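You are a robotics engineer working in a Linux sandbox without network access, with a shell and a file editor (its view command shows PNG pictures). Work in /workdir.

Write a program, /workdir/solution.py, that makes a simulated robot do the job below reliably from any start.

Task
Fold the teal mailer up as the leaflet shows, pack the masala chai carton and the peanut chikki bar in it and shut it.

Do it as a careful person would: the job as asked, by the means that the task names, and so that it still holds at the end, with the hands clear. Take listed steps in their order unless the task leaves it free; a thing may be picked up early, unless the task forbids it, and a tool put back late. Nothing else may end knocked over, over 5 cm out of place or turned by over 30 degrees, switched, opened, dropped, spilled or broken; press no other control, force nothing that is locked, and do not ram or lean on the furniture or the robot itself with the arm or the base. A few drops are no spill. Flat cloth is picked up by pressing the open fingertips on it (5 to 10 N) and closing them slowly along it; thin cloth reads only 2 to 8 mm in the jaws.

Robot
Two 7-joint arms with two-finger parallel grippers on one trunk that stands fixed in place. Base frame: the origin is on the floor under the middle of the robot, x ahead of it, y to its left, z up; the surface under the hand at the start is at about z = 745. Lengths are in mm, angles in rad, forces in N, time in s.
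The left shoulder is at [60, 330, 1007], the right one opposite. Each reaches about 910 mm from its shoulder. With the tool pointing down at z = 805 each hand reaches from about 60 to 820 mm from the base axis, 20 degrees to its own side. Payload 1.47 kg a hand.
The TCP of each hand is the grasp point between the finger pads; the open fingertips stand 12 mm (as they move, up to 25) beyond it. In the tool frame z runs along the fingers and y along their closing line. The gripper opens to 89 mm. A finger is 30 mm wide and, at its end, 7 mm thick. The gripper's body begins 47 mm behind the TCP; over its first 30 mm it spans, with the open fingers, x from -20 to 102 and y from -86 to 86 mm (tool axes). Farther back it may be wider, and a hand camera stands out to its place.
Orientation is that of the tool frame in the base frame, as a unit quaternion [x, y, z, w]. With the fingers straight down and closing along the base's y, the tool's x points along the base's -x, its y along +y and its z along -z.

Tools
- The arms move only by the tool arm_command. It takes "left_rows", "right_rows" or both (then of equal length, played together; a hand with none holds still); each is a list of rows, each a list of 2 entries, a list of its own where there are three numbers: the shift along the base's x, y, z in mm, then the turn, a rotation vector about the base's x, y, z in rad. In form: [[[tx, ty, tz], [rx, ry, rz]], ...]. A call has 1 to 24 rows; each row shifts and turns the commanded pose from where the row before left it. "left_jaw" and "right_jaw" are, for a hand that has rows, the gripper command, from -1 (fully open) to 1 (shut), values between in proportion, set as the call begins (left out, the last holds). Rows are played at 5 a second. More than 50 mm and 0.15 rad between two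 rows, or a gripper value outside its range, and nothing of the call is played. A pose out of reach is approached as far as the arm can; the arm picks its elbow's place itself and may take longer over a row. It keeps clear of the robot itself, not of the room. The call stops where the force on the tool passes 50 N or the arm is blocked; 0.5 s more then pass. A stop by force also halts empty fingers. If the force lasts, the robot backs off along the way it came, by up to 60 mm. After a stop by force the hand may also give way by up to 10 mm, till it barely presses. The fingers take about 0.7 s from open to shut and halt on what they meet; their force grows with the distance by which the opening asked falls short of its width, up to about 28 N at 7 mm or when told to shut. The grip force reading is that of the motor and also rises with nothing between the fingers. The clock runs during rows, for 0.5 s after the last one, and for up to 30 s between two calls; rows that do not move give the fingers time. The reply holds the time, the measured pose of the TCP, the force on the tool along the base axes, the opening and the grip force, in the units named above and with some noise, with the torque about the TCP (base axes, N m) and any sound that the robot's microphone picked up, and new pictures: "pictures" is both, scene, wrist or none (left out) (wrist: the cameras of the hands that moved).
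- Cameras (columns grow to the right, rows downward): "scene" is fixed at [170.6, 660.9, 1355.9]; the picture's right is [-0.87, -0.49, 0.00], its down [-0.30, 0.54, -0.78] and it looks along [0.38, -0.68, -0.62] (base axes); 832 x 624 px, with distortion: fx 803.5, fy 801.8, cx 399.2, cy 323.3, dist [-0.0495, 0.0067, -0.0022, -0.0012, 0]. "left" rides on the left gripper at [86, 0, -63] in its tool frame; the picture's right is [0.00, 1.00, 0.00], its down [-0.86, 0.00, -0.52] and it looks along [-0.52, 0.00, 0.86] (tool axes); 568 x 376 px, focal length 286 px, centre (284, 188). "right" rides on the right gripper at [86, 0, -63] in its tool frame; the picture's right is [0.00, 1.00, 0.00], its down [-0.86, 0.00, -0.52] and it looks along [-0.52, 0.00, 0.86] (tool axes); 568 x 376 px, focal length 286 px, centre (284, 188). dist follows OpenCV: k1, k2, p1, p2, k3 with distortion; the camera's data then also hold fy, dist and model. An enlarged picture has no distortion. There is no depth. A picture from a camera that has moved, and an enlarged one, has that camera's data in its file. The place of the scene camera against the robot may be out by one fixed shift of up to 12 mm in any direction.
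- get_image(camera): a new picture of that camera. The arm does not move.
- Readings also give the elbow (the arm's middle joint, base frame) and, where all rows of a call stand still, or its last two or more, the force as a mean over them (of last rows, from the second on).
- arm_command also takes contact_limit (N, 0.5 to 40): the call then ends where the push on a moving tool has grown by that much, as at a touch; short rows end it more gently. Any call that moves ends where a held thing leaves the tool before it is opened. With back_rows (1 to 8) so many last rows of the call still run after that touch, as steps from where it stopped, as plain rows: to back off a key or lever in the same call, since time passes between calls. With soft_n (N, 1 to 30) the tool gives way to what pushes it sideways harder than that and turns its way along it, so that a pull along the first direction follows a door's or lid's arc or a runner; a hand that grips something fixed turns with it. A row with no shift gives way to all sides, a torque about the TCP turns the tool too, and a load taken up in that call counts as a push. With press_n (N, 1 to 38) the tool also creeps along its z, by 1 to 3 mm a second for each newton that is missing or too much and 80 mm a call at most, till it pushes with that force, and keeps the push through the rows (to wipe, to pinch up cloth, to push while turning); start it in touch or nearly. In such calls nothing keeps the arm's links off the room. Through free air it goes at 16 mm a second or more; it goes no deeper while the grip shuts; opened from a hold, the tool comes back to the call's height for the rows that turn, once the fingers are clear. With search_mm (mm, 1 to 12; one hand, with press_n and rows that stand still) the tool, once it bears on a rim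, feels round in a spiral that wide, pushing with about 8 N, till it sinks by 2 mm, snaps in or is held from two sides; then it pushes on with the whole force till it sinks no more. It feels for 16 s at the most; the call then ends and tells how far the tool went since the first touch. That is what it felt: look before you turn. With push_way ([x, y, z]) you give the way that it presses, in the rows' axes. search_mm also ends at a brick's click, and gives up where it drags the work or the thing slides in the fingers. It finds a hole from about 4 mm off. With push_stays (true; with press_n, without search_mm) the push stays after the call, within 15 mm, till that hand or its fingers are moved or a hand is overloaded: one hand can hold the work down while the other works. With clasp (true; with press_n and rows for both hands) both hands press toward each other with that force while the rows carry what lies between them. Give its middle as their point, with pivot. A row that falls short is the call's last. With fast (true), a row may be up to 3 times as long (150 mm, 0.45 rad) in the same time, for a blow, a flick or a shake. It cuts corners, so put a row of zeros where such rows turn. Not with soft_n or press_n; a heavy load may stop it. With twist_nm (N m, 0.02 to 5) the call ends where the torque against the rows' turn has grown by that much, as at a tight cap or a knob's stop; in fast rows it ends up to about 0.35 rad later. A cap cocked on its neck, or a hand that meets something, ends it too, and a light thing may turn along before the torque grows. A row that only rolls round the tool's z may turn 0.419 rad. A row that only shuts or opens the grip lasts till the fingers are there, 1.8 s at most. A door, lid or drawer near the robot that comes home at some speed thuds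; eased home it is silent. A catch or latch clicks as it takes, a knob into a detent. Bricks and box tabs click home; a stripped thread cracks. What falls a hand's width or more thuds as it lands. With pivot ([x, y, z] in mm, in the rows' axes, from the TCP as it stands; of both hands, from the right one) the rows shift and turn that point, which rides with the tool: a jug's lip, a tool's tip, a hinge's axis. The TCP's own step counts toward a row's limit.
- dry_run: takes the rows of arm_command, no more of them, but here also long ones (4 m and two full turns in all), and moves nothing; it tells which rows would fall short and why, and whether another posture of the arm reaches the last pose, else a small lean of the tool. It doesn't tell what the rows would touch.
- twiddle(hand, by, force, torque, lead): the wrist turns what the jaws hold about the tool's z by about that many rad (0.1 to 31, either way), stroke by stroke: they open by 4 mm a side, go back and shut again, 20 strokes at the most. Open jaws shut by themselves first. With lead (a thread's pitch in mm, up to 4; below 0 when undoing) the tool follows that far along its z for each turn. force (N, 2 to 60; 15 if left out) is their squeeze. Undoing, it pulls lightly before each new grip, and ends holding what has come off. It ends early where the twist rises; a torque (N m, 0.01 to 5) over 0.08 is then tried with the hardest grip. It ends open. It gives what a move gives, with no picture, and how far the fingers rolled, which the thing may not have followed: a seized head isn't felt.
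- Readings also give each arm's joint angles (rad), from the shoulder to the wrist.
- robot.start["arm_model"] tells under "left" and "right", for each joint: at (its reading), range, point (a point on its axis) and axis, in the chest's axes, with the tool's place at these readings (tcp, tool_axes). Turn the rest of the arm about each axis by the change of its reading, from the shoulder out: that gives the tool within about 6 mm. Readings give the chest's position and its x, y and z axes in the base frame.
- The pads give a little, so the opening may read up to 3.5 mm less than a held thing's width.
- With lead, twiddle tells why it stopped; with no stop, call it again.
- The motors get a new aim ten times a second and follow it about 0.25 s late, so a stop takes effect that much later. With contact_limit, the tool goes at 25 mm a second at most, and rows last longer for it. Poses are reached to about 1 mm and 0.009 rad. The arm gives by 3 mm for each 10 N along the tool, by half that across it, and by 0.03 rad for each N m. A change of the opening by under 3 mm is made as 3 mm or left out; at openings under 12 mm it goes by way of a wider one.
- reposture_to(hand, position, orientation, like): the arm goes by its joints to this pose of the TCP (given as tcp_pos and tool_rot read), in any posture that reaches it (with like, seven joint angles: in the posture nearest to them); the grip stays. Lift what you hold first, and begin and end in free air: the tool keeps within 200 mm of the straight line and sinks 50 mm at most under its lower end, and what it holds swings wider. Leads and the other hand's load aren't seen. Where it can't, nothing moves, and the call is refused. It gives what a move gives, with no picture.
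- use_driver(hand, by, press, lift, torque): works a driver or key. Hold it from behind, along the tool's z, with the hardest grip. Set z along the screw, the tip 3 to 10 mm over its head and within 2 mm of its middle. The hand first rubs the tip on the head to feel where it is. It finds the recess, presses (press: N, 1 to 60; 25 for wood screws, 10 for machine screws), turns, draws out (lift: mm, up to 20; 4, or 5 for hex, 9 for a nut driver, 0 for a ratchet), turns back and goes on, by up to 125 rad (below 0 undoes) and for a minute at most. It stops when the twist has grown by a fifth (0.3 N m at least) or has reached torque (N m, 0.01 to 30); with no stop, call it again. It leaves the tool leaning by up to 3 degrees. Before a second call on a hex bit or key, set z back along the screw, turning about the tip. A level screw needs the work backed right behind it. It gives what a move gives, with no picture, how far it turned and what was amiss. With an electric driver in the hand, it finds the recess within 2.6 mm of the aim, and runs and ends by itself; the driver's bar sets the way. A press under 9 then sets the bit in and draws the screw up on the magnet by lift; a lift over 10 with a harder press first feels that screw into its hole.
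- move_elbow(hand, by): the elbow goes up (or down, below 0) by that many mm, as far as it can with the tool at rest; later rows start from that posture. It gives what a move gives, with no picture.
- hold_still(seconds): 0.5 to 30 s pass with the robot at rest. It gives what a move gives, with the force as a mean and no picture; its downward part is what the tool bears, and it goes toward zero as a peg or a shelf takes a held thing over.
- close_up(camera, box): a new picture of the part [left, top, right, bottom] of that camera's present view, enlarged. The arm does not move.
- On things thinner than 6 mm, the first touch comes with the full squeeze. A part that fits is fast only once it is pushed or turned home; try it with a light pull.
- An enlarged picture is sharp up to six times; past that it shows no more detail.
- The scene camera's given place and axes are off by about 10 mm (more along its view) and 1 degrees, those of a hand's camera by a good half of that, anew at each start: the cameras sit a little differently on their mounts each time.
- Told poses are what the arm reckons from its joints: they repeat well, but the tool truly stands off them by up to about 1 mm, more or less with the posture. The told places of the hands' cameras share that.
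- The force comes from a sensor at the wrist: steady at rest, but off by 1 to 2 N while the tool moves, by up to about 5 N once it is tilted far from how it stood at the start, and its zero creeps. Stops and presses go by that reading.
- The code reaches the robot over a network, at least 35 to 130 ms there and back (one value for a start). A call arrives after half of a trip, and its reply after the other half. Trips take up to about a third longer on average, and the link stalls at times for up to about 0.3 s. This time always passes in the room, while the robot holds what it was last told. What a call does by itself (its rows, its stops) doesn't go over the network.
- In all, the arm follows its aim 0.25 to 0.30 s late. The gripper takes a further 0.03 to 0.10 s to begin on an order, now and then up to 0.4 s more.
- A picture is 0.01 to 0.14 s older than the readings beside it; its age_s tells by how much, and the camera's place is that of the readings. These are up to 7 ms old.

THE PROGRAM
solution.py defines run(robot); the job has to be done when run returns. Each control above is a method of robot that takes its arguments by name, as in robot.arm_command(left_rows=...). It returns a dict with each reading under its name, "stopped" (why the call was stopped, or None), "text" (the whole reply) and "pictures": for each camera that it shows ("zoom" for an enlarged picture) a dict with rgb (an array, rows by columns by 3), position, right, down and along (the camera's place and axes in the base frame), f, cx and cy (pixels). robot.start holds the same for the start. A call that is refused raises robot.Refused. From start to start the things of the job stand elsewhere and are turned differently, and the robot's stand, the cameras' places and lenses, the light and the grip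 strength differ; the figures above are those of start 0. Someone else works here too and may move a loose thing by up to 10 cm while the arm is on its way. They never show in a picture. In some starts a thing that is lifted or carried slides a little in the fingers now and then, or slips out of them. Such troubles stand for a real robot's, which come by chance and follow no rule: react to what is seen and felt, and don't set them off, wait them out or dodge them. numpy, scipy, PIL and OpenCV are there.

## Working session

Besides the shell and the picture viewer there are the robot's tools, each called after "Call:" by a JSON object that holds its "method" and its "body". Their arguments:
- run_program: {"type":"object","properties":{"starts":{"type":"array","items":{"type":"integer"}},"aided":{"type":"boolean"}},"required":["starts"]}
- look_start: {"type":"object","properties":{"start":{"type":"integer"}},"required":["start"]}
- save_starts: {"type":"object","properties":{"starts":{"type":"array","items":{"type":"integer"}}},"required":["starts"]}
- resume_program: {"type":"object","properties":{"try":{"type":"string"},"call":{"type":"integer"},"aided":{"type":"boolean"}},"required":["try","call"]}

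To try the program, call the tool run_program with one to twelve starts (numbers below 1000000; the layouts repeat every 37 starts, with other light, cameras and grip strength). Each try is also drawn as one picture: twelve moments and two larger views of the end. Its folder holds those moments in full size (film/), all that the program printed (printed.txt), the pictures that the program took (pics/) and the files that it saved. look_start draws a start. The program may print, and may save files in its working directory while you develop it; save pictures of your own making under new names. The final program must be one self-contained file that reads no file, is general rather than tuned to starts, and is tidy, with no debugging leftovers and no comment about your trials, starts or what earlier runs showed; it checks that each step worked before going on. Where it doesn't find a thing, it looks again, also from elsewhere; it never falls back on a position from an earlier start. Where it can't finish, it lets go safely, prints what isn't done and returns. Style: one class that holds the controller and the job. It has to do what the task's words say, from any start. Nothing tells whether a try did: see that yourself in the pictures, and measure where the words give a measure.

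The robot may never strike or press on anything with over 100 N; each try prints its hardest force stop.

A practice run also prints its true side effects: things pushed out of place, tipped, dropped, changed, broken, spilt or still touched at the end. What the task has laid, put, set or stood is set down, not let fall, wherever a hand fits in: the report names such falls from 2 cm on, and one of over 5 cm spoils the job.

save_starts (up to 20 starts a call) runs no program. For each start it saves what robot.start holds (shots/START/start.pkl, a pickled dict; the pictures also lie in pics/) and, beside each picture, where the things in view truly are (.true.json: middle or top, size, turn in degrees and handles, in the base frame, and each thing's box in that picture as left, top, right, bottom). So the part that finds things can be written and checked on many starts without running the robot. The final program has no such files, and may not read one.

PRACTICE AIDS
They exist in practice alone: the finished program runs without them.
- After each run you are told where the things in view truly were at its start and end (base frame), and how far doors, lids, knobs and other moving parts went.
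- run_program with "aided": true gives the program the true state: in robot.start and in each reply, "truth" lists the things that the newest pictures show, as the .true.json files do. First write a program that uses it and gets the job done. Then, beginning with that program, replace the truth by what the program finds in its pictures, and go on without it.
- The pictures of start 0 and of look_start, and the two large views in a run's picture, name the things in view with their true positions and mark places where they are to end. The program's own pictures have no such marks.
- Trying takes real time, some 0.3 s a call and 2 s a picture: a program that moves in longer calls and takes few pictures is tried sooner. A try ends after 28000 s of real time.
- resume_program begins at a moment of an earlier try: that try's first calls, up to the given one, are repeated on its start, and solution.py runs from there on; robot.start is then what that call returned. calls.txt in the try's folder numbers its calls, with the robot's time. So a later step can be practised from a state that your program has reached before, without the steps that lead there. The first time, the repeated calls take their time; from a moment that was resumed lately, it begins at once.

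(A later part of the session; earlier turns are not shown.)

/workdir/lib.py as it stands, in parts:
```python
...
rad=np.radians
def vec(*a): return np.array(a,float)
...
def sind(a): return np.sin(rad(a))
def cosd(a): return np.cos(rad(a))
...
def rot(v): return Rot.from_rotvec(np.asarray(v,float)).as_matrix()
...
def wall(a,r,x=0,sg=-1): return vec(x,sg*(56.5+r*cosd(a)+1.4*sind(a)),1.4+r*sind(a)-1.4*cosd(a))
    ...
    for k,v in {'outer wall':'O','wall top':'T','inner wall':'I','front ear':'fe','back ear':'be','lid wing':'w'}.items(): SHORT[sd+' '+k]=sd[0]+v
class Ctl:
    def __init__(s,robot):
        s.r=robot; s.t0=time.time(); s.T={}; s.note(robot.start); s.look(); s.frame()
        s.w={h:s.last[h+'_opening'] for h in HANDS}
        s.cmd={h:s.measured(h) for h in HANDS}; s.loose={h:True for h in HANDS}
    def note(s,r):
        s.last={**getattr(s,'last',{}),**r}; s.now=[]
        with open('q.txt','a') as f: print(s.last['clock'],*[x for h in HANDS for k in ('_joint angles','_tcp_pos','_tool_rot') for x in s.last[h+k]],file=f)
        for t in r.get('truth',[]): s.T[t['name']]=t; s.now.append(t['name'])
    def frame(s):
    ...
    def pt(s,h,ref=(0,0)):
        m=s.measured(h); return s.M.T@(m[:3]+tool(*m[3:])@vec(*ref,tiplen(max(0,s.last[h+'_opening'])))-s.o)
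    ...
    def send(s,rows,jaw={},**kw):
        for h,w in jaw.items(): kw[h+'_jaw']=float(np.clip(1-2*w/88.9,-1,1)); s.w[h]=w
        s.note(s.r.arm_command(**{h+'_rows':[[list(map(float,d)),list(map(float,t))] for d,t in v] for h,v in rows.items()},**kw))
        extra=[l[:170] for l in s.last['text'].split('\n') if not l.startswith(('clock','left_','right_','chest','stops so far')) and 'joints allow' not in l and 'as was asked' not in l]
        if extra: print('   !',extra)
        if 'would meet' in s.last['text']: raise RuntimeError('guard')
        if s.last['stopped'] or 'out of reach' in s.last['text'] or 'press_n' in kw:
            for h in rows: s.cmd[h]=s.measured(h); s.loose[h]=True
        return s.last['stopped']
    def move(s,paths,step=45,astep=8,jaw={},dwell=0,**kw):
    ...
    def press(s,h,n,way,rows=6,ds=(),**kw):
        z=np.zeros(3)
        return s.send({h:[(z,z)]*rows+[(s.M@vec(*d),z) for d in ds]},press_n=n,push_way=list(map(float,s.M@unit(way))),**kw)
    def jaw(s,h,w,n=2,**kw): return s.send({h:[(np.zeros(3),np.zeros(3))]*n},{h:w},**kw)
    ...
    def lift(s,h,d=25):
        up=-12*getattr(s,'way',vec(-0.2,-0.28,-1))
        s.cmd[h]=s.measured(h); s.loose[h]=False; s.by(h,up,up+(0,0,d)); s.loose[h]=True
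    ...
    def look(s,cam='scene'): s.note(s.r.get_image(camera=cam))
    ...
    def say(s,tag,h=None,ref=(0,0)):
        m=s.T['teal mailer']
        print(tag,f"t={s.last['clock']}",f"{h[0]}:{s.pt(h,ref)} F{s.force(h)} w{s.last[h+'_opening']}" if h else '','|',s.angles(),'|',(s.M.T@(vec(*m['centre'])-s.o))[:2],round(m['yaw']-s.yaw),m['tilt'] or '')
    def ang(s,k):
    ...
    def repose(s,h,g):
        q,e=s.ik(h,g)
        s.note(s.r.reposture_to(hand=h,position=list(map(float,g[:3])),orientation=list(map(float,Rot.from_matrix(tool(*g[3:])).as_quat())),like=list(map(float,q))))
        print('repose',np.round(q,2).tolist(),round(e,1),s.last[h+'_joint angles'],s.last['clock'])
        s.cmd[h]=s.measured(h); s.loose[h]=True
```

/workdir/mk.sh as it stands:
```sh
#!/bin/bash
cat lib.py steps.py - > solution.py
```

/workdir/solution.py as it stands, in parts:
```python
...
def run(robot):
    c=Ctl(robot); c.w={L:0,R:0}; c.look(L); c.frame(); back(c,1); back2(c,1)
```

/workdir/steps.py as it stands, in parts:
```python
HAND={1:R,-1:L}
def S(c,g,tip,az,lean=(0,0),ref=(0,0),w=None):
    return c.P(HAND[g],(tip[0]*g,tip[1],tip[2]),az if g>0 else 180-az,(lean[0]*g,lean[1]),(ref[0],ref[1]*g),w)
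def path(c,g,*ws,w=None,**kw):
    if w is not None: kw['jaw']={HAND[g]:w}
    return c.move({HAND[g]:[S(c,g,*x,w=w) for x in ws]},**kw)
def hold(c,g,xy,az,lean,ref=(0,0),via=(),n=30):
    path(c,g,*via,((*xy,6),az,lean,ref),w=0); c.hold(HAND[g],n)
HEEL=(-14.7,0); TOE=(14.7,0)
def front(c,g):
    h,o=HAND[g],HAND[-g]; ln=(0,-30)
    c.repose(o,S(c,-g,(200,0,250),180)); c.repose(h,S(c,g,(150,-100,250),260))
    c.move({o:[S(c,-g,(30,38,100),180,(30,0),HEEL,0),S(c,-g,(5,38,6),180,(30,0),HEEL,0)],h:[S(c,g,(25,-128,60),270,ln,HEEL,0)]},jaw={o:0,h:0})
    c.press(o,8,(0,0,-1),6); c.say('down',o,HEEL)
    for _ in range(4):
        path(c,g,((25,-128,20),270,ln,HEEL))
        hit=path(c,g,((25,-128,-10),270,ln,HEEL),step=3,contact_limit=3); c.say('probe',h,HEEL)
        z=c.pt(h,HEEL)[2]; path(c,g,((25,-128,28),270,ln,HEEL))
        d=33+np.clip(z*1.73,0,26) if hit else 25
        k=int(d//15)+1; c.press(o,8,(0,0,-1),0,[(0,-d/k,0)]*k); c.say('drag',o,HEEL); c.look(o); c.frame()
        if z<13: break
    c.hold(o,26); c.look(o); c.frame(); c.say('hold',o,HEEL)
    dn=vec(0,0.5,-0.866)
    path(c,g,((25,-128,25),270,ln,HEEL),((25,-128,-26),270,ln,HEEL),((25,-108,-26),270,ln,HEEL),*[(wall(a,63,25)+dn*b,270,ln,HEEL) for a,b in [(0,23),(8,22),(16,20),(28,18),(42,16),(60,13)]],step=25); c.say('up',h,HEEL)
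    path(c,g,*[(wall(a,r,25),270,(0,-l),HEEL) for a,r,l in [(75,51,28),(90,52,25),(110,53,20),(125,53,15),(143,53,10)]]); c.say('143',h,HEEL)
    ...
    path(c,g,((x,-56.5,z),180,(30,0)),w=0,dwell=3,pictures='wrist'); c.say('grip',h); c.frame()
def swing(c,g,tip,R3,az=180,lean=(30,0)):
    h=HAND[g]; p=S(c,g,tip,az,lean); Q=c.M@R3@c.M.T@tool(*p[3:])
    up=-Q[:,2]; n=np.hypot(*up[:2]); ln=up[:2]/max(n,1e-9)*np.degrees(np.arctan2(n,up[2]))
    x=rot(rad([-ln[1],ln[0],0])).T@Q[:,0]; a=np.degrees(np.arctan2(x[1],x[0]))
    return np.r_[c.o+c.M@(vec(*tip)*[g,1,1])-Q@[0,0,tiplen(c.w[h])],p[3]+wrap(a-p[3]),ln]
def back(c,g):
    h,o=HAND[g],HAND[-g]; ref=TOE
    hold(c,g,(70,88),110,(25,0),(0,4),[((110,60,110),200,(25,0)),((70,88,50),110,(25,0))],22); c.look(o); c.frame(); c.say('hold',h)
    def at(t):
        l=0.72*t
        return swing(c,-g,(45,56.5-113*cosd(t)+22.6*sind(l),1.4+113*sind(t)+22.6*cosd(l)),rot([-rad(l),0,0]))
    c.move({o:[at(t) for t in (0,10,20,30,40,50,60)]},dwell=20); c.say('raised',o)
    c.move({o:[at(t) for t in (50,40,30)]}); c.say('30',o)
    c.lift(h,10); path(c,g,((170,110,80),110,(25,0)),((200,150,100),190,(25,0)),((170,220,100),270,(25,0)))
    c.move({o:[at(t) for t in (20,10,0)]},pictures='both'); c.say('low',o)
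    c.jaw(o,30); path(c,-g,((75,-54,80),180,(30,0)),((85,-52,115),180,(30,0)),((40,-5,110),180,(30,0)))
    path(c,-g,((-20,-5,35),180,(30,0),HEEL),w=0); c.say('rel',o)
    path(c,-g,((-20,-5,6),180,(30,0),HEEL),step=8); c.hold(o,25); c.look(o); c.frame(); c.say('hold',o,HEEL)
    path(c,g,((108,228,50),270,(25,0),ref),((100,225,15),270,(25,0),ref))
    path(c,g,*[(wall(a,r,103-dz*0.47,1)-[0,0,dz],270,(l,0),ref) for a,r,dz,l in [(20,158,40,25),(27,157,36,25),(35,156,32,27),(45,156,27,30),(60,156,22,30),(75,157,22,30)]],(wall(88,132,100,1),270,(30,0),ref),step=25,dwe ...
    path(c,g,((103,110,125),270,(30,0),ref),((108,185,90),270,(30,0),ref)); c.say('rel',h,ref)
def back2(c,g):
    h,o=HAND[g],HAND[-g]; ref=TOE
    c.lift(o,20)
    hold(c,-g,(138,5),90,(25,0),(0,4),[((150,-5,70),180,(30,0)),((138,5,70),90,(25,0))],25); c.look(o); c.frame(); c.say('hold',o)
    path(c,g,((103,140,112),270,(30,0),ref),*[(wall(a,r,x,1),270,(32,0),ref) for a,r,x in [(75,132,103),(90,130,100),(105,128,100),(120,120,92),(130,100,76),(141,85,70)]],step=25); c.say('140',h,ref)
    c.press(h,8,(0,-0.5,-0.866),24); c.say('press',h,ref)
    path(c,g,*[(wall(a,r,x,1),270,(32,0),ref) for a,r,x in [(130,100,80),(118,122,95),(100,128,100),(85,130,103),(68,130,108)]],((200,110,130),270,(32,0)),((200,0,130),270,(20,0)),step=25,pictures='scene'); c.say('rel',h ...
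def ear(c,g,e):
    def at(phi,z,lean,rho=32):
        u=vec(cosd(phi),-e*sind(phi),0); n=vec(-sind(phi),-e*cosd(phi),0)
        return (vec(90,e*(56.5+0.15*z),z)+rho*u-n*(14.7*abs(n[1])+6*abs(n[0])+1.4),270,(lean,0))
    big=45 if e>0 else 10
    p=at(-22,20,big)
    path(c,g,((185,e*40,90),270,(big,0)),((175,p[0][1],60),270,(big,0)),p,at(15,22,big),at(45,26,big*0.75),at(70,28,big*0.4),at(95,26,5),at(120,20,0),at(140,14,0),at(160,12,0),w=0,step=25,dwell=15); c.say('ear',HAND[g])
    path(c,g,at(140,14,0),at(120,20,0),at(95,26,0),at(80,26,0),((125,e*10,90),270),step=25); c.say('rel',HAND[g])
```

Call:
{"method": "resume_program", "body": {"try": "032_start11", "call": 20, "aided": true}}

```text
start 11: the program ran to its end; ended at 93 s after 28 calls; force stops 2, the hardest at 59 N; side effects: gift box front is still touched; picture: runs/033_start11/film.png
truly, at the start (base frame, mm): teal mailer middle [475.0, -18.0, 746.0], turned -109.0 degrees; masala chai carton middle [479.0, 277.0, 755.0], turned -63.0 degrees; teal mailer inside top [479.0, -19.0, 748.0], turned -109.0 degrees; peanut chikki bar middle [570.0, -272.0, 753.0], turned -136.0 degrees; teal mailer right lid wing middle [606.0, -174.0, 746.0], turned to 0.0 degrees (shut 90.0, open 0.0); teal mailer right back ear middle [519.0, -154.0, 746.0], turned to 0.0 degrees (shut 90.0, open 0.0); teal mailer right inner wall middle [412.0, -201.0, 746.0], turned to 0.0 degrees (shut 90.0, open 0.0); teal mailer right wall top middle [423.0, -169.0, 746.0], turned to 0.0 degrees (shut 90.0, open 0.0); teal mailer right outer wall middle [434.0, -136.0, 746.0], turned to -0.0 degrees (shut 90.0, open 0.0); teal mailer lid middle [640.0, -74.0, 746.0], turned to -0.0 degrees (shut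 90.0, open 0.0); brass sev die middle [458.0, -519.0, 767.0], turned -13.0 degrees; teal mailer back wall middle [558.0, -46.0, 746.0], turned to -0.0 degrees (shut 90.0, open 0.0); teal mailer left front ear middle [430.0, 119.0, 746.0], turned to -0.0 degrees (shut 90.0, open 0.0); teal mailer tuck flap middle [718.0, -101.0, 746.0], turned to -0.0 degrees (shut 90.0, open 0.0); die rest middle [414.0, -509.0, 755.0], turned -103.0 degrees; steel gathiya die middle [369.0, -498.0, 767.0], turned -13.0 degrees
truly, at the end (base frame, mm): teal mailer middle [588.0, 46.0, 747.0], turned -17.0 degrees; masala chai carton middle [479.0, 277.0, 755.0], turned -63.0 degrees; teal mailer inside top [589.0, 50.0, 748.0], turned -17.0 degrees; teal mailer front wall middle [578.0, 14.0, 767.0], turned to 139.3 degrees (shut 90.0, open 0.0); teal mailer right front ear middle [687.0, -22.0, 769.0], turned to -9.6 degrees (shut 90.0, open 0.0); teal mailer left front ear middle [467.0, 44.0, 769.0], turned to -9.6 degrees (shut 90.0, open 0.0); teal mailer left outer wall middle [468.0, 82.0, 747.0], turned to 0.1 degrees (shut 90.0, open 0.0); teal mailer right outer wall middle [707.0, 9.0, 747.0], turned to 0.0 degrees (shut 90.0, open 0.0); teal mailer back wall middle [612.0, 127.0, 760.0], turned to 25.5 degrees (shut 90.0, open 0.0); teal mailer left back ear middle [502.0, 159.0, 760.0], turned to 1.1 degrees (shut 90.0, open 0.0); teal mailer right wall top middle [741.0, -1.0, 747.0], turned to 0.0 degrees (shut 90.0, open 0.0); teal mailer left wall top middle [435.0, 92.0, 747.0], turned to -0.0 degrees (shut 90.0, open 0.0); teal mailer right inner wall middle [773.0, -11.0, 747.0], turned to -0.0 degrees (shut 90.0, open 0.0); teal mailer left inner wall middle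 [402.0, 102.0, 747.0], turned to -0.0 degrees (shut 90.0, open 0.0); teal mailer lid middle [635.0, 202.0, 797.0], turned to -0.7 degrees (shut 90.0, open 0.0); teal mailer left lid wing middle [534.0, 233.0, 797.0], turned to 0.1 degrees (shut 90.0, open 0.0)
truly, parts that move: teal mailer right lid wing turns from 90 (shut) to 0 (open) degrees: 0 at the start, -0.1 to 4.1 on the way, 1.3 at the end; teal mailer right back ear turns from 90 (shut) to 0 (open) degrees: 0 at the start, 0 to 2.2 on the way, 1.1 at the end; teal mailer right inner wall turns from 90 (shut) to 0 (open) degrees: 0 at the start, 0 to 0 on the way, -0 at the end; teal mailer right wall top turns from 90 (shut) to 0 (open) degrees: 0 at the start, 0 to 0 on the way, 0 at the end; teal mailer right outer wall turns from 90 (shut) to 0 (open) degrees: -0 at the start, -0 to 4.9 on the way, 0 at the end; teal mailer lid turns from 90 (shut) to 0 (open) degrees: -0 at the start, -0.8 to 5.8 on the way, -0.7 at the end; teal mailer back wall turns from 90 (shut) to 0 (open) degrees: -0 at the start, -0 to 61.8 on the way, 25.5 at the end; teal mailer left front ear turns from 90 (shut) to 0 (open) degrees: -0 at the start, -23.5 to -0 on the way, -9.6 at the end
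hold t=42.0 r:[68.3 85.2  5.1] F[ 1.5 -2.3 24.3] w0.0 | F=89 lfe=-8 rfe=-8 | [-0.1 -0. ] 0 
raised t=48.7 l:[-46.2  14.  114.2] F[-2.2 -2.9 -2.1] w3.1 | B=58 F=75 lfe=-8 rfe=-8 rO=5 | [-0.8 28.1] 0 58
30 t=50.0 l:[-44.6 -33.   79. ] F[ 1.4  0.6 -0.3] w3.1 | B=30 F=81 lfe=-8 lO=2 rfe=-8 rO=5 | [0.3 8.5] 0 30
low t=57.6 l:[-45.3 -56.2  23.6] F[-0.4 -0.7  0.5] w2.9 | B=25 F=90 lfe=-8 lO=1 rfe=-8 rO=1 | [-0.4  0.9] 0 
rel t=61.6 l:[28.7  2.2 54.9] F[-8.3 -2.8 23.5] w3.1 | B=24 F=90 lfe=-8 rfe=-8 | [74.5 58.7] 0 
   ! ['stopped in row 3 (left hand): the force on the tool passed its limit at 50 N (the readings are from after the stop); the commanded pose is now the measured one']
hold t=64.9 l:[-57.4 -57.5  41.2] F[ 1.  -3.8 26.8] w3.1 | B=24 F=90 lfe=-8 rfe=-8 | [-0.3  0. ] 0 
88 t=71.7 r:[ 99.6  62.8 134.5] F[-0.5  1.2  0.2] w0.0 | B=62 F=109 lfe=-8 lO=2 lid=6 rbe=1 rw=4 rO=2 | [-0.4 -3.1] 0 19
rel t=73.0 r:[107.6 185.2  90.8] F[ 0.2  0.3 -0.1] w0.0 | B=36 F=90 lbe=1 lfe=-8 lO=1 lid=2 rbe=1 rfe=-8 rw=2 rO=1 | [-0.3  0. ] 0 
   ! ['stopped in row 17 (left hand): the force on the tool passed its limit at 59 N (the readings are from after the stop); the commanded pose is now the measured one']
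hold t=81.4 l:[-47.9 -23.5  31.9] F[-1.2  6.5 25.1] w7.2 | B=26 F=134 lbe=1 lfe=-9 lid=-1 rfe=-9 rw=1 | [ 0.1 -0.2] 0 
   ! ['right hand out of reach, approached as far as the arm can: row 10 (row 10: joint 7 at its end (1 is at the shoulder); short by 11.0 mm and 0.035 rad)']
140 t=86.0 r:[  78.6 -110.2   28.5] F[ 0.1 -0.3 -0.1] w0.0 | B=26 F=139 lbe=1 lfe=-9 lid=-1 rfe=-9 | [ 0.1 -0.2] 0 
press t=91.4 r:[  78.2 -125.8    1.3] F[-0.4  3.8  7. ] w0.0 | B=26 F=139 lbe=1 lfe=-9 lid=-1 rfe=-9 | [ 0.1 -0.2] 0 
   ! ['right hand out of reach, approached as far as the arm can: row 2 (row 2: joint 7 at its end (1 is at the shoulder); short by 19.0 mm and 0.087 rad)']
rel t=93.2 r:[  78.6 -105.4   11.8] F[ 0.5 -0.3 -0.3] w0.0 | B=26 F=139 lbe=1 lfe=-10 lid=-1 rfe=-10 | [ 0.1 -0.2] 0
```

```bash
cd /workdir && python3 - <<'EOF'
s=open('lib.py').read()
s=s.replace("if 'would meet' in s.last['text']: raise RuntimeError('guard')","if 'would meet' in s.last['text'] or 'passed its limit' in s.last['text']: raise Stop()")
s=s.replace("class Ctl:","class Stop(Exception): pass\ndef run(robot):\n    c=Ctl(robot)\n    try: job(c)\n    except Stop: c.look(); c.say('STOP',L); c.say('STOP',R)\nclass Ctl:")
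open('lib.py','w').write(s)
s=open('steps.py').read()
a=s.index('def front(c'); b=s.index('def ear(')
sw=s[s.index('def swing('):s.index('def back(c')]
new='''PAD=(0,4)
def front(c,g):
    h,o=HAND[g],HAND[-g]; ln=(0,-30)
    c.repose(o,S(c,-g,(200,0,250),90)); c.repose(h,S(c,g,(150,-100,250),260))
    c.move({o:[S(c,-g,(40,30,100),90,(33,0),PAD,0),S(c,-g,(15,30,6),90,(33,0),PAD,0)],h:[S(c,g,(25,-128,60),270,ln,HEEL,0)]},jaw={o:0,h:0})
    c.press(o,8,(0,0,-1),6); c.say('down',o,PAD)
    for _ in range(4):
        path(c,g,((25,-128,20),270,ln,HEEL))
        hit=path(c,g,((25,-128,-10),270,ln,HEEL),step=3,contact_limit=3); c.say('probe',h,HEEL)
        z=c.pt(h,HEEL)[2]; path(c,g,((25,-128,28),270,ln,HEEL))
        d=33+np.clip(z*1.73,0,26) if hit else 25
        k=int(d//10)+1; c.press(o,8,(0,0,-1),1,[(0,-d/k,0)]*k); c.say('drag',o,PAD); c.look(o); c.frame()
        if z<13: break
    c.hold(o,26); c.look(o); c.frame(); c.say('hold',o,PAD)
    dn=vec(0,0.5,-0.866)
    path(c,g,((25,-128,25),270,ln,HEEL),((25,-128,-26),270,ln,HEEL),((25,-108,-26),270,ln,HEEL),*[(wall(a,63,25)+dn*b,270,ln,HEEL) for a,b in [(0,23),(8,22),(16,20),(28,18),(42,16),(60,13)]],step=25); c.say('up',h,HEEL)
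    path(c,g,*[(wall(a,r,25),270,(0,-l),HEEL) for a,r,l in [(75,51,28),(90,52,25),(110,53,20),(125,53,15),(140,53,12),(150,53,10)]],dwell=25); c.say('150',h,HEEL)
    path(c,g,*[(wall(a,53,25),270,(0,-8),HEEL) for a in (125,100,70)],((25,-110,100),270),((130,-80,110),225,(15,0))); c.say('rel',h,HEEL)
def grip(c,g,x=45,z=24):
    h=HAND[g]
    path(c,g,*[((x+30,-61,80),180,(30,0))]*4,((x,-59,z),180,(30,0)),w=40,dwell=1)
    path(c,g,((x,-56.5,z),180,(30,0)),w=0,dwell=3,pictures='wrist'); c.say('grip',h); c.frame()
def ungrip(c,g,x=45):
    c.jaw(HAND[g],30); path(c,g,((x+35,-57,85),180,(30,0)))
'''+sw+'''def back(c,g):
    h,o=HAND[g],HAND[-g]; ref=TOE
    c.lift(o,3); path(c,-g,((70,88,30),90,(33,0),PAD))
    grip(c,g)
    hold(c,-g,(70,88),90,(33,0),PAD,n=22); c.look(h); c.frame(); c.say('hold',o,PAD)
    def at(t):
        l=0.72*t
        return swing(c,g,(45,56.5-113*cosd(t)+22.6*sind(l),1.4+113*sind(t)+22.6*cosd(l)),rot([-rad(l),0,0]))
    c.move({h:[at(t) for t in (0,10,20,30,40,50,60)]},dwell=20); c.say('raised',h)
    c.move({h:[at(t) for t in (50,40,30)]}); c.say('30',h)
    c.lift(o,20); path(c,-g,((170,88,60),90,(33,0),PAD))
    c.move({h:[at(t) for t in (20,10,0)]}); c.say('low',h)
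    hold(c,-g,(145,-20),90,(35,0),PAD,[((160,0,40),90,(35,0),PAD)],30); c.say('hold',o,PAD)
    ungrip(c,g); c.look(h); c.frame(); c.say('rel',h)
    path(c,g,((180,60,90),225,(28,0)),((170,215,70),270,(25,0),ref),((108,228,50),270,(25,0),ref),((100,225,15),270,(25,0),ref))
    path(c,g,*[(wall(a,r,103-dz*0.47,1)-[0,0,dz],270,(l,0),ref) for a,r,dz,l in [(20,158,40,25),(27,157,36,25),(35,156,32,27),(45,156,27,30),(60,156,22,30)]],step=25); c.say('60',h,ref)
    path(c,g,(wall(75,157,93,1)-[0,0,22],270,(30,0),ref),*[(wall(a,r,x,1),270,(32,0),ref) for a,r,x in [(90,132,98),(105,128,98),(120,120,90),(130,100,76),(146,85,70)]],step=25,dwell=25,pictures='scene'); c.say('146',h,ref)
    path(c,g,*[(wall(a,r,x,1),270,(32,0),ref) for a,r,x in [(130,100,80),(118,122,95),(100,128,100),(85,130,103),(68,130,108)]],((200,110,130),270,(32,0)),((200,0,130),270,(20,0)),step=25,pictures='scene'); c.say('rel',h,ref)
'''
open('steps.py','w').write(s[:a]+new+s[b:])
EOF
./mk.sh <<'EOF'
def job(c):
    front(c,1); back(c,1)
EOF
```

```text
(no output)
```

Call:
{"method": "run_program", "body": {"starts": [11], "aided": true}}

```text
start 11: the program ran to its end; ended at 78 s after 39 calls; force stops 0; side effects: gift box left side is still touched; gift box left dust is still touched; picture: runs/034_start11/film.png
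truly, at the start (base frame, mm): teal mailer middle [475.0, -18.0, 746.0], turned -109.0 degrees; masala chai carton middle [479.0, 277.0, 755.0], turned -63.0 degrees; teal mailer inside top [479.0, -19.0, 748.0], turned -109.0 degrees; peanut chikki bar middle [570.0, -272.0, 753.0], turned -136.0 degrees; teal mailer right lid wing middle [606.0, -174.0, 746.0], turned to 0.0 degrees (shut 90.0, open 0.0); teal mailer right back ear middle [519.0, -154.0, 746.0], turned to 0.0 degrees (shut 90.0, open 0.0); teal mailer right inner wall middle [412.0, -201.0, 746.0], turned to 0.0 degrees (shut 90.0, open 0.0); teal mailer right wall top middle [423.0, -169.0, 746.0], turned to 0.0 degrees (shut 90.0, open 0.0); teal mailer right outer wall middle [434.0, -136.0, 746.0], turned to -0.0 degrees (shut 90.0, open 0.0); teal mailer lid middle [640.0, -74.0, 746.0], turned to -0.0 degrees (shut 90.0, open 0.0); brass sev die middle [458.0, -519.0, 767.0], turned -13.0 degrees; teal mailer back wall middle [558.0, -46.0, 746.0], turned to -0.0 degrees (shut 90.0, open 0.0); teal mailer left front ear middle [430.0, 119.0, 746.0], turned to -0.0 degrees (shut 90.0, open 0.0); teal mailer tuck flap middle [718.0, -101.0, 746.0], turned to -0.0 degrees (shut 90.0, open 0.0); die rest middle [414.0, -509.0, 755.0], turned -103.0 degrees; steel gathiya die middle [369.0, -498.0, 767.0], turned -13.0 degrees
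truly, at the end (base frame, mm): teal mailer middle [440.0, -2.0, 747.0], turned -107.0 degrees; masala chai carton middle [479.0, 277.0, 755.0], turned -63.0 degrees; teal mailer inside top [444.0, -3.0, 748.0], turned -107.0 degrees; peanut chikki bar middle [570.0, -272.0, 753.0], turned -136.0 degrees; teal mailer left wall top middle [486.0, 152.0, 746.0], turned to 0.7 degrees (shut 90.0, open 0.0); teal mailer left outer wall middle [476.0, 118.0, 746.0], turned to -0.1 degrees (shut 90.0, open 0.0); teal mailer left inner wall middle [496.0, 184.0, 747.0], turned to 0.0 degrees (shut 90.0, open 0.0); teal mailer left front ear middle [412.0, 127.0, 776.0], turned to -10.3 degrees (shut 90.0, open 0.0); teal mailer left back ear middle [508.0, 98.0, 769.0], turned to -1.0 degrees (shut 90.0, open 0.0); teal mailer left lid wing middle [441.0, 108.0, 826.0], turned to 0.3 degrees (shut 90.0, open 0.0); teal mailer right lid wing middle [379.0, -93.0, 825.0], turned to 1.5 degrees (shut 90.0, open 0.0); teal mailer right inner wall middle [384.0, -187.0, 747.0], turned to 0.0 degrees (shut 90.0, open 0.0); teal mailer front wall middle [383.0, 16.0, 778.0], turned to 84.0 degrees (shut 90.0, open 0.0); teal mailer right wall top middle [393.0, -155.0, 747.0], turned to 0.0 degrees (shut 90.0, open 0.0); teal mailer back wall middle [473.0, -12.0, 770.0], turned to 133.4 degrees (shut 90.0, open 0.0); teal mailer lid middle [411.0, 7.0, 826.0], turned to 9.3 degrees (shut 90.0, open 0.0)
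truly, parts that move: teal mailer right lid wing turns from 90 (shut) to 0 (open) degrees: 0 at the start, 0 to 1.5 on the way, 1.5 at the end; teal mailer right back ear turns from 90 (shut) to 0 (open) degrees: 0 at the start, -10.7 to 0.2 on the way, -1 at the end; teal mailer right inner wall turns from 90 (shut) to 0 (open) degrees: 0 at the start, 0 to 0 on the way, 0 at the end; teal mailer right wall top turns from 90 (shut) to 0 (open) degrees: 0 at the start, 0 to 0 on the way, 0 at the end; teal mailer right outer wall turns from 90 (shut) to 0 (open) degrees: -0 at the start, -0 to 1.6 on the way, 0 at the end; teal mailer lid turns from 90 (shut) to 0 (open) degrees: -0 at the start, -0 to 14.4 on the way, 9.3 at the end; teal mailer back wall turns from 90 (shut) to 0 (open) degrees: -0 at the start, -0 to 141.3 on the way, 133.4 at the end; teal mailer left front ear turns from 90 (shut) to 0 (open) degrees: -0 at the start, -25.7 to -0 on the way, -10.3 at the end
repose [0.32, 0.09, 0.0, 1.81, 0.0, 1.23, -0.01] 0.0 [0.325, 0.093, -0.005, 1.813, -0.002, 1.234, -0.007] 3.7
repose [0.64, -0.47, 0.0, 2.37, 0.0, 1.24, -2.0] 0.0 [0.642, -0.469, 0.0, 2.372, 0.0, 1.241, -1.99] 6.2
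down t=10.5 l:[-8.3 31.1  6.4] F[-1.5 -3.9  8.3] w0.0 |  | [0.3 0.4] 0 
probe t=12.9 r:[  24.7 -128.4   10.2] F[-0.2 -0.5  0.7] w0.0 |  | [0.3 0.4] 0 
drag t=15.7 l:[ -9.  -14.5   6.5] F[-1.2  2.1  7.9] w0.0 |  | [  1.6 -37.2] 2 
hold t=17.9 l:[-9.7 22.7  5.6] F[-0.8 -0.1 27.3] w0.0 |  | [ 0.3 -0.1] 0 
up t=21.0 r:[ 25.5 -83.2  42.8] F[-0.2 -2.5 -3.4] w0.0 | F=59 | [ 0.3 -0.1] 0 
150 t=28.3 r:[ 24.3 -13.5  32.1] F[ 3.1 -7.   5.8] w0.0 | F=146 lfe=-26 rfe=-26 | [ 0.3 -0.1] 0 
rel t=31.1 r:[140.4 -70.2 107. ] F[-0.3 -0.2 -0.1] w0.0 | F=84 lfe=-10 rfe=-10 | [ 0.3 -0.1] 0 
grip t=37.5 r:[ 45.3 -57.1  23.4] F[ 0.1 -0.2 -0.4] w2.9 | F=90 lfe=-10 rfe=-10 | [-1.7 -0.7] 0 
hold t=40.4 l:[-63.8  87.    5.5] F[-0.3 -4.1 25.6] w0.0 | B=1 F=89 lfe=-10 rfe=-10 | [-0.   0.2] 0 1
raised t=47.1 r:[ 48.1  12.7 113.3] F[ 5.8 -3.  -1.3] w3.1 | B=58 F=76 lbe=-1 lfe=-10 lO=4 rfe=-10 | [-0.1 27.4] 0 58
30 t=48.3 r:[ 46.  -33.1  78.1] F[ 2.7 -0.2 -0.5] w2.9 | B=30 F=82 lfe=-10 lO=4 rfe=-10 rO=2 | [-1.5  8.1] -1 30
low t=52.8 r:[ 45.5 -56.5  23. ] F[-0.9  0.1 -0.3] w3.1 | B=25 F=90 rfe=-10 rO=1 | [-2.9 -0.7] 0 
hold t=56.4 l:[-137.1  -20.2    5.9] F[ 2.  -4.3 32.9] w0.0 | B=25 F=90 lfe=-10 rfe=-10 rO=1 | [-2.9 -0.7] 0 
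rel t=58.8 r:[ 83.8 -57.8  84.5] F[-0.  -0.2 -0.2] w30.0 | B=25 F=84 lfe=-10 rfe=-10 rO=1 | [ 0.4 -0.3] 0 
60 t=65.2 r:[ 93.1 135.8 113.7] F[-0.1  0.8 -0.6] w30.0 | B=58 F=84 lfe=-10 lO=1 lT=1 lid=7 rw=1 flap=-1 | [0.2 0.6] 0 1
146 t=73.8 r:[ 70.7 -12.3  49.8] F[1.2 2.2 2.9] w31.2 | B=141 F=84 lfe=-10 lT=1 lid=14 rbe=-11 rfe=-10 rw=2 | [0.2 0.6] 0 
rel t=78.2 r:[200.1 -15.9 129.4] F[-0.1  0.3  0.2] w30.0 | B=133 F=84 lfe=-10 lT=1 rbe=-1 rfe=-10 flap=-1 | [0.2 0.6] 0
```

```bash
cd /workdir && tail -8 runs/034_start11/calls.txt; ls runs/034_start11/pics | tail -4; ls runs/034_start11/film
```

```text
32 57.6 s arm_command
33 58.8 s arm_command
34 58.9 s get_image
35 62.7 s arm_command
36 65.2 s arm_command
37 70.6 s arm_command
38 73.8 s arm_command
39 78.2 s arm_command
049_scene.json
049_scene.png
050_scene.json
050_scene.png
00_0s.png
01_0s.png
02_11s.png
03_18s.png
04_26s.png
05_37s.png
06_46s.png
07_56s.png
08_63s.png
09_71s.png
10_78s.png
11_78s.png
```

View /workdir/runs/034_start11/film.png

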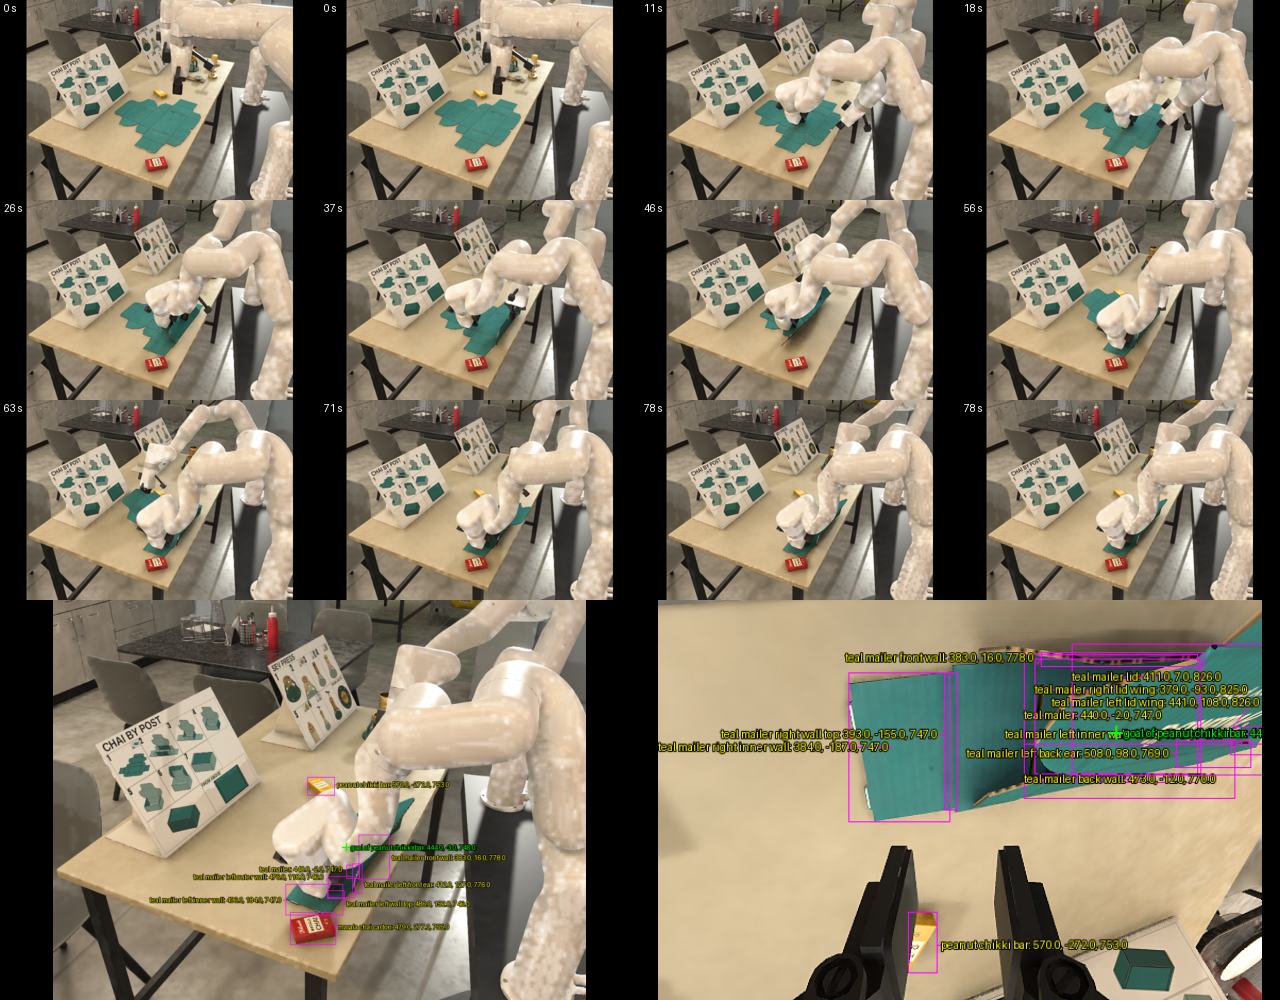

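```bash
cd /workdir && grep -n "52.8" runs/034_start11/calls.txt; python3 - <<'EOF'
s=open('lib.py').read()
s=s.replace("{s.pt(h,ref)}","{s.pt(h,(ref[0],ref[1]*(1 if h==R else -1)))}")
open('lib.py','w').write(s)
s=open('steps.py').read()
s=s.replace("""    hold(c,-g,(145,-20),90,(35,0),PAD,[((160,0,40),90,(35,0),PAD)],30)""","""def back2(c,g):
    h,o=HAND[g],HAND[-g]; ref=TOE
    hold(c,-g,(162,10),90,(33,0),PAD,[((170,20,40),90,(33,0),PAD)],30)""")
s=s.replace("((100,225,15),270,(25,0),ref))","((100,225,15),270,(25,0),ref),w=0)")
s=s.replace("(146,85,70)]]","(149,85,70)]]")
s+='''def swap(c,g):
    c.lift(HAND[g],30); path(c,g,((190,-20,110),135,(30,0)),((130,-61,110),180,(30,0))); grip(c,g)
'''
open('steps.py','w').write(s)
EOF
./mk.sh <<'EOF'
def job(c):
    c.w={L:0,R:0}; c.look(R); c.frame(); back2(c,1); swap(c,-1); ear(c,1,-1); c.look(L); c.say('ear'); ear(c,1,1); c.look(L); c.look(); c.say('ear')
EOF
```

```text
29:29 52.8 s arm_command
```

Call:
{"method": "resume_program", "body": {"try": "034_start11", "call": 29, "aided": true}}

```text
start 11: the program ran to its end; ended at 108 s after 25 calls; force stops 0; side effects: gift box front is still touched; picture: runs/035_start11/film.png
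truly, at the start (base frame, mm): teal mailer middle [475.0, -18.0, 746.0], turned -109.0 degrees; masala chai carton middle [479.0, 277.0, 755.0], turned -63.0 degrees; teal mailer inside top [479.0, -19.0, 748.0], turned -109.0 degrees; peanut chikki bar middle [570.0, -272.0, 753.0], turned -136.0 degrees; teal mailer right lid wing middle [606.0, -174.0, 746.0], turned to 0.0 degrees (shut 90.0, open 0.0); teal mailer right back ear middle [519.0, -154.0, 746.0], turned to 0.0 degrees (shut 90.0, open 0.0); teal mailer right inner wall middle [412.0, -201.0, 746.0], turned to 0.0 degrees (shut 90.0, open 0.0); teal mailer right wall top middle [423.0, -169.0, 746.0], turned to 0.0 degrees (shut 90.0, open 0.0); teal mailer right outer wall middle [434.0, -136.0, 746.0], turned to -0.0 degrees (shut 90.0, open 0.0); teal mailer lid middle [640.0, -74.0, 746.0], turned to -0.0 degrees (shut 90.0, open 0.0); brass sev die middle [458.0, -519.0, 767.0], turned -13.0 degrees; teal mailer back wall middle [558.0, -46.0, 746.0], turned to -0.0 degrees (shut 90.0, open 0.0); teal mailer left front ear middle [430.0, 119.0, 746.0], turned to -0.0 degrees (shut 90.0, open 0.0); teal mailer tuck flap middle [718.0, -101.0, 746.0], turned to -0.0 degrees (shut 90.0, open 0.0); die rest middle [414.0, -509.0, 755.0], turned -103.0 degrees; steel gathiya die middle [369.0, -498.0, 767.0], turned -13.0 degrees
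truly, at the end (base frame, mm): teal mailer middle [441.0, 1.0, 748.0], turned -107.0 degrees; masala chai carton middle [479.0, 278.0, 755.0], turned -63.0 degrees; teal mailer inside top [445.0, 0.0, 750.0], turned -107.0 degrees; peanut chikki bar middle [570.0, -272.0, 753.0], turned -136.0 degrees; teal mailer front wall middle [387.0, 18.0, 780.0], turned to 90.1 degrees (shut 90.0, open 0.0); teal mailer left front ear middle [416.0, 128.0, 776.0], turned to -10.3 degrees (shut 90.0, open 0.0); teal mailer right back ear middle [461.0, -102.0, 789.0], turned to 82.9 degrees (shut 90.0, open 0.0); teal mailer right lid wing middle [500.0, -107.0, 865.0], turned to 73.9 degrees (shut 90.0, open 0.0); teal mailer right front ear middle [386.0, -74.0, 780.0], turned to 94.9 degrees (shut 90.0, open 0.0); teal mailer left outer wall middle [477.0, 120.0, 747.0], turned to 1.2 degrees (shut 90.0, open 0.0); teal mailer right outer wall middle [405.0, -119.0, 750.0], turned to -1.6 degrees (shut 90.0, open 0.0); teal mailer right wall top middle [395.0, -152.0, 750.0], turned to 0.0 degrees (shut 90.0, open 0.0); teal mailer left wall top middle [487.0, 154.0, 747.0], turned to -0.1 degrees (shut 90.0, open 0.0); teal mailer right inner wall middle [385.0, -185.0, 750.0], turned to 0.0 degrees (shut 90.0, open 0.0); teal mailer back wall middle [510.0, -19.0, 776.0], turned to 61.7 degrees (shut 90.0, open 0.0); teal mailer left back ear middle [544.0, 90.0, 771.0], turned to -5.7 degrees (shut 90.0, open 0.0)
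truly, parts that move: teal mailer right lid wing turns from 90 (shut) to 0 (open) degrees: 0 at the start, 0 to 73.9 on the way, 73.9 at the end; teal mailer right back ear turns from 90 (shut) to 0 (open) degrees: 0 at the start, -22.1 to 146 on the way, 82.9 at the end; teal mailer right inner wall turns from 90 (shut) to 0 (open) degrees: 0 at the start, 0 to 0 on the way, 0 at the end; teal mailer right wall top turns from 90 (shut) to 0 (open) degrees: 0 at the start, 0 to 0 on the way, 0 at the end; teal mailer right outer wall turns from 90 (shut) to 0 (open) degrees: -0 at the start, -1.6 to 1.6 on the way, -1.6 at the end; teal mailer lid turns from 90 (shut) to 0 (open) degrees: -0 at the start, -0 to 13.5 on the way, 6.1 at the end; teal mailer back wall turns from 90 (shut) to 0 (open) degrees: -0 at the start, -0 to 83.6 on the way, 61.7 at the end; teal mailer left front ear turns from 90 (shut) to 0 (open) degrees: -0 at the start, -25.7 to -0 on the way, -10.3 at the end
hold t=56.4 l:[-161.9    9.     0.9] F[ 1.3 -4.9 33.5] w0.0 | B=25 F=90 lfe=-10 rfe=-10 rO=1 | [ 0.4 -0.1] 0 
rel t=59.3 r:[ 78.9 -56.9  84.6] F[-0.2  0.  -0.2] w30.0 | F=84 lfe=-10 rfe=-10 | [ 0.5 -0.1] 0 
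60 t=66.9 r:[ 92.5 135.9 114. ] F[-0.1  0.8 -0.1] w0.0 | B=56 F=84 lfe=-10 lO=1 lid=6 rw=3 | [ 0.5 -0.1] 0 1
146 t=75.5 r:[ 69.4 -13.8  49. ] F[ 4.7  0.4 11.1] w0.0 | lbe=-22 lfe=-10 lid=11 rbe=-22 rfe=-10 | [-3.8  3.8] 1 
rel t=79.9 r:[199.3 -16.  128.6] F[ 0.2  0.1 -0.2] w0.0 | lbe=-7 lfe=-10 rbe=-7 rfe=-10 | [-3.8  3.8] 1 
grip t=88.2 l:[-45.3 -56.6  23.3] F[-0.2 -1.1  0.1] w2.9 | B=82 F=90 lbe=-7 lfe=-10 lid=7 rbe=-7 rfe=-10 | [-3.   0.9] 0 
ear t=95.5 r:[ 64.5 -31.6  10.5] F[0.  1.3 0.3] w0.0 | B=80 F=90 lbe=-7 lfe=-10 lid=7 rbe=-7 rfe=166 | [0.3 0.1] 0 
rel t=97.5 r:[123.3  -9.8  88. ] F[-0.   0.4 -0.6] w0.0 | B=80 F=90 lbe=-7 lfe=-10 lid=7 rbe=-7 rfe=95 | [0.  1.1] 0 
ear t=97.5  | B=80 F=90 lbe=-7 lfe=-10 lid=7 rbe=-7 rfe=95 | [0.  1.1] 0 
ear t=106.2 r:[64.2 31.7 10.4] F[ 2.6 -0.6 -0.1] w0.0 | B=58 F=90 lbe=-6 lfe=-10 lO=1 lid=6 rbe=146 rfe=95 rO=-2 | [-2.8  3.3] 2 1
rel t=108.2 r:[124.   10.7  87.6] F[ 0.1  0.4 -0.3] w0.0 | B=62 F=90 lbe=-6 lfe=-10 lO=1 rbe=83 rfe=95 rO=-2 | [0.3 0.1] 0 1
ear t=108.2  | B=62 F=90 lbe=-6 lfe=-10 lO=1 rbe=83 rfe=95 rw=74 rO=-2 | [0.3 0.1] 0 1
```

```bash
cd /workdir && grep -n "97.5" runs/035_start11/calls.txt; python3 - <<'EOF'
s=open('steps.py').read()
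s=s.replace("(149,85,70)]]","(146,85,70)]]")
a=s.index('def ear('); b=s.index('def swap(')
new='''def ear(c,g,e):
    def at(phi,z,lean,rho=32):
        u=vec(cosd(phi),-e*sind(phi),0); n=vec(-sind(phi),-e*cosd(phi),0)
        return (vec(90,e*(56.5+0.15*z*(e>0)),z)+rho*u-n*(14.7*abs(n[1])+6*abs(n[0])+1.4),270,lean)
    if e>0:
        ws=[((190,20,80),270,(35,-8)),((180,95,60),270,(52,-8)),((135,100,32),270,(52,-8)),((126,90,30),270,(52,-8)),((125,39,28),270,(52,-10)),((113,22,24),270,(45,-10)),((97,13,20),270,(30,-8)),at(120,14,(15,-6)),at(140,12,(8,-6)),at(162,10,(6,-6))]
    else:
        p=at(-30,25,(15,0)); ws=[((175,-50,90),270,(15,0)),((175,p[0][1],60),270,(15,0)),p,at(15,25,(15,0)),at(45,25,(15,0)),at(70,25,(10,0)),at(95,22,(8,0)),at(120,20,(6,0)),at(140,14,(6,0)),at(160,12,(6,0))]
    path(c,g,*ws,w=0,step=25,dwell=18); c.look(HAND[-g]); c.say('ear',HAND[g])
    path(c,g,at(140,14,(6,0)),at(120,20,(6,0)),at(95,26,(6,0)),at(80,26,(6,0)),((135,e*5,70),270,(15,0)),step=25); c.look(HAND[-g]); c.say('rel',HAND[g])
def side(c,g,x=45):
    h,o=HAND[g],HAND[-g]
    def roll(t): return S(c,-g,(200-(200-x)*cosd(t)+24*sind(t),-56.5,(200-x)*sind(t)+24*cosd(t)),180,(30+t,0))
    T=lambda X,z,l,ref=(0,0),w=None:S(c,g,(X,-3,z),270,(l,0),ref,w)
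    c.move({h:[T(240,70,45),T(245,60,45),T(236,28,45)],o:[roll(0),roll(9)]},dwell=1); c.look(o); c.say('rolled',h)
    c.move({h:[T(212,28,45),T(210,30,45),T(206,35,45),T(199,42,45)],o:[roll(9),roll(6),roll(3),roll(0)]},step=6); c.look(o); c.say('under',h)
    arc=lambda a,r:(93.4+r*cosd(a)+1.4*sind(a),1.4+r*sind(a))
    c.move({h:[T(*arc(a,r),l,(0,4)) for a,r,l in [(32,108,45),(45,108,42),(60,110,35),(75,112,28)]]},step=25); c.look(o); c.say('75',h)
    W=48; B=(0,W/2+4)
    c.move({h:[T(*arc(77,112),25,B,W)]},jaw={h:W},step=12); c.look(o); c.say('open',h,B)
    c.move({h:[T(X,z,l,B) for X,z,l in [(95,113,20),(80,112,18),(62,100,15),(50,84,10),(45,66,6)]]},step=15,pictures='wrist'); c.look(o); c.say('over',h,B)
    c.move({h:[T(X,z,l,B) for X,z,l in [(45,52,3),(45,38,0),(46,26,0)]]},step=10,pictures='wrist'); c.look(o); c.say('down',h,B)
    for w,z in [(36,22),(26,20),(18,20),(12,20),(6,20)]:
        c.move({h:[T(95-max(w,10)/2,z,0,(0,0),w)]},jaw={h:w},dwell=3); c.look(o); c.say(f'w{w}',h)
    c.move({h:[T(88,20,0,(0,0),30)]},jaw={h:30},dwell=2); c.move({h:[T(88,90,0),T(140,110,10)]},pictures='both'); c.look(o); c.say('rel',h)
'''
open('steps.py','w').write(s[:a]+new+s[b:])
EOF
./mk.sh <<'EOF'
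def job(c):
    c.w={L:0,R:0}; c.look(L); c.frame(); ear(c,1,1); side(c,1)
EOF
```

```text
48:48 97.5 s arm_command
```

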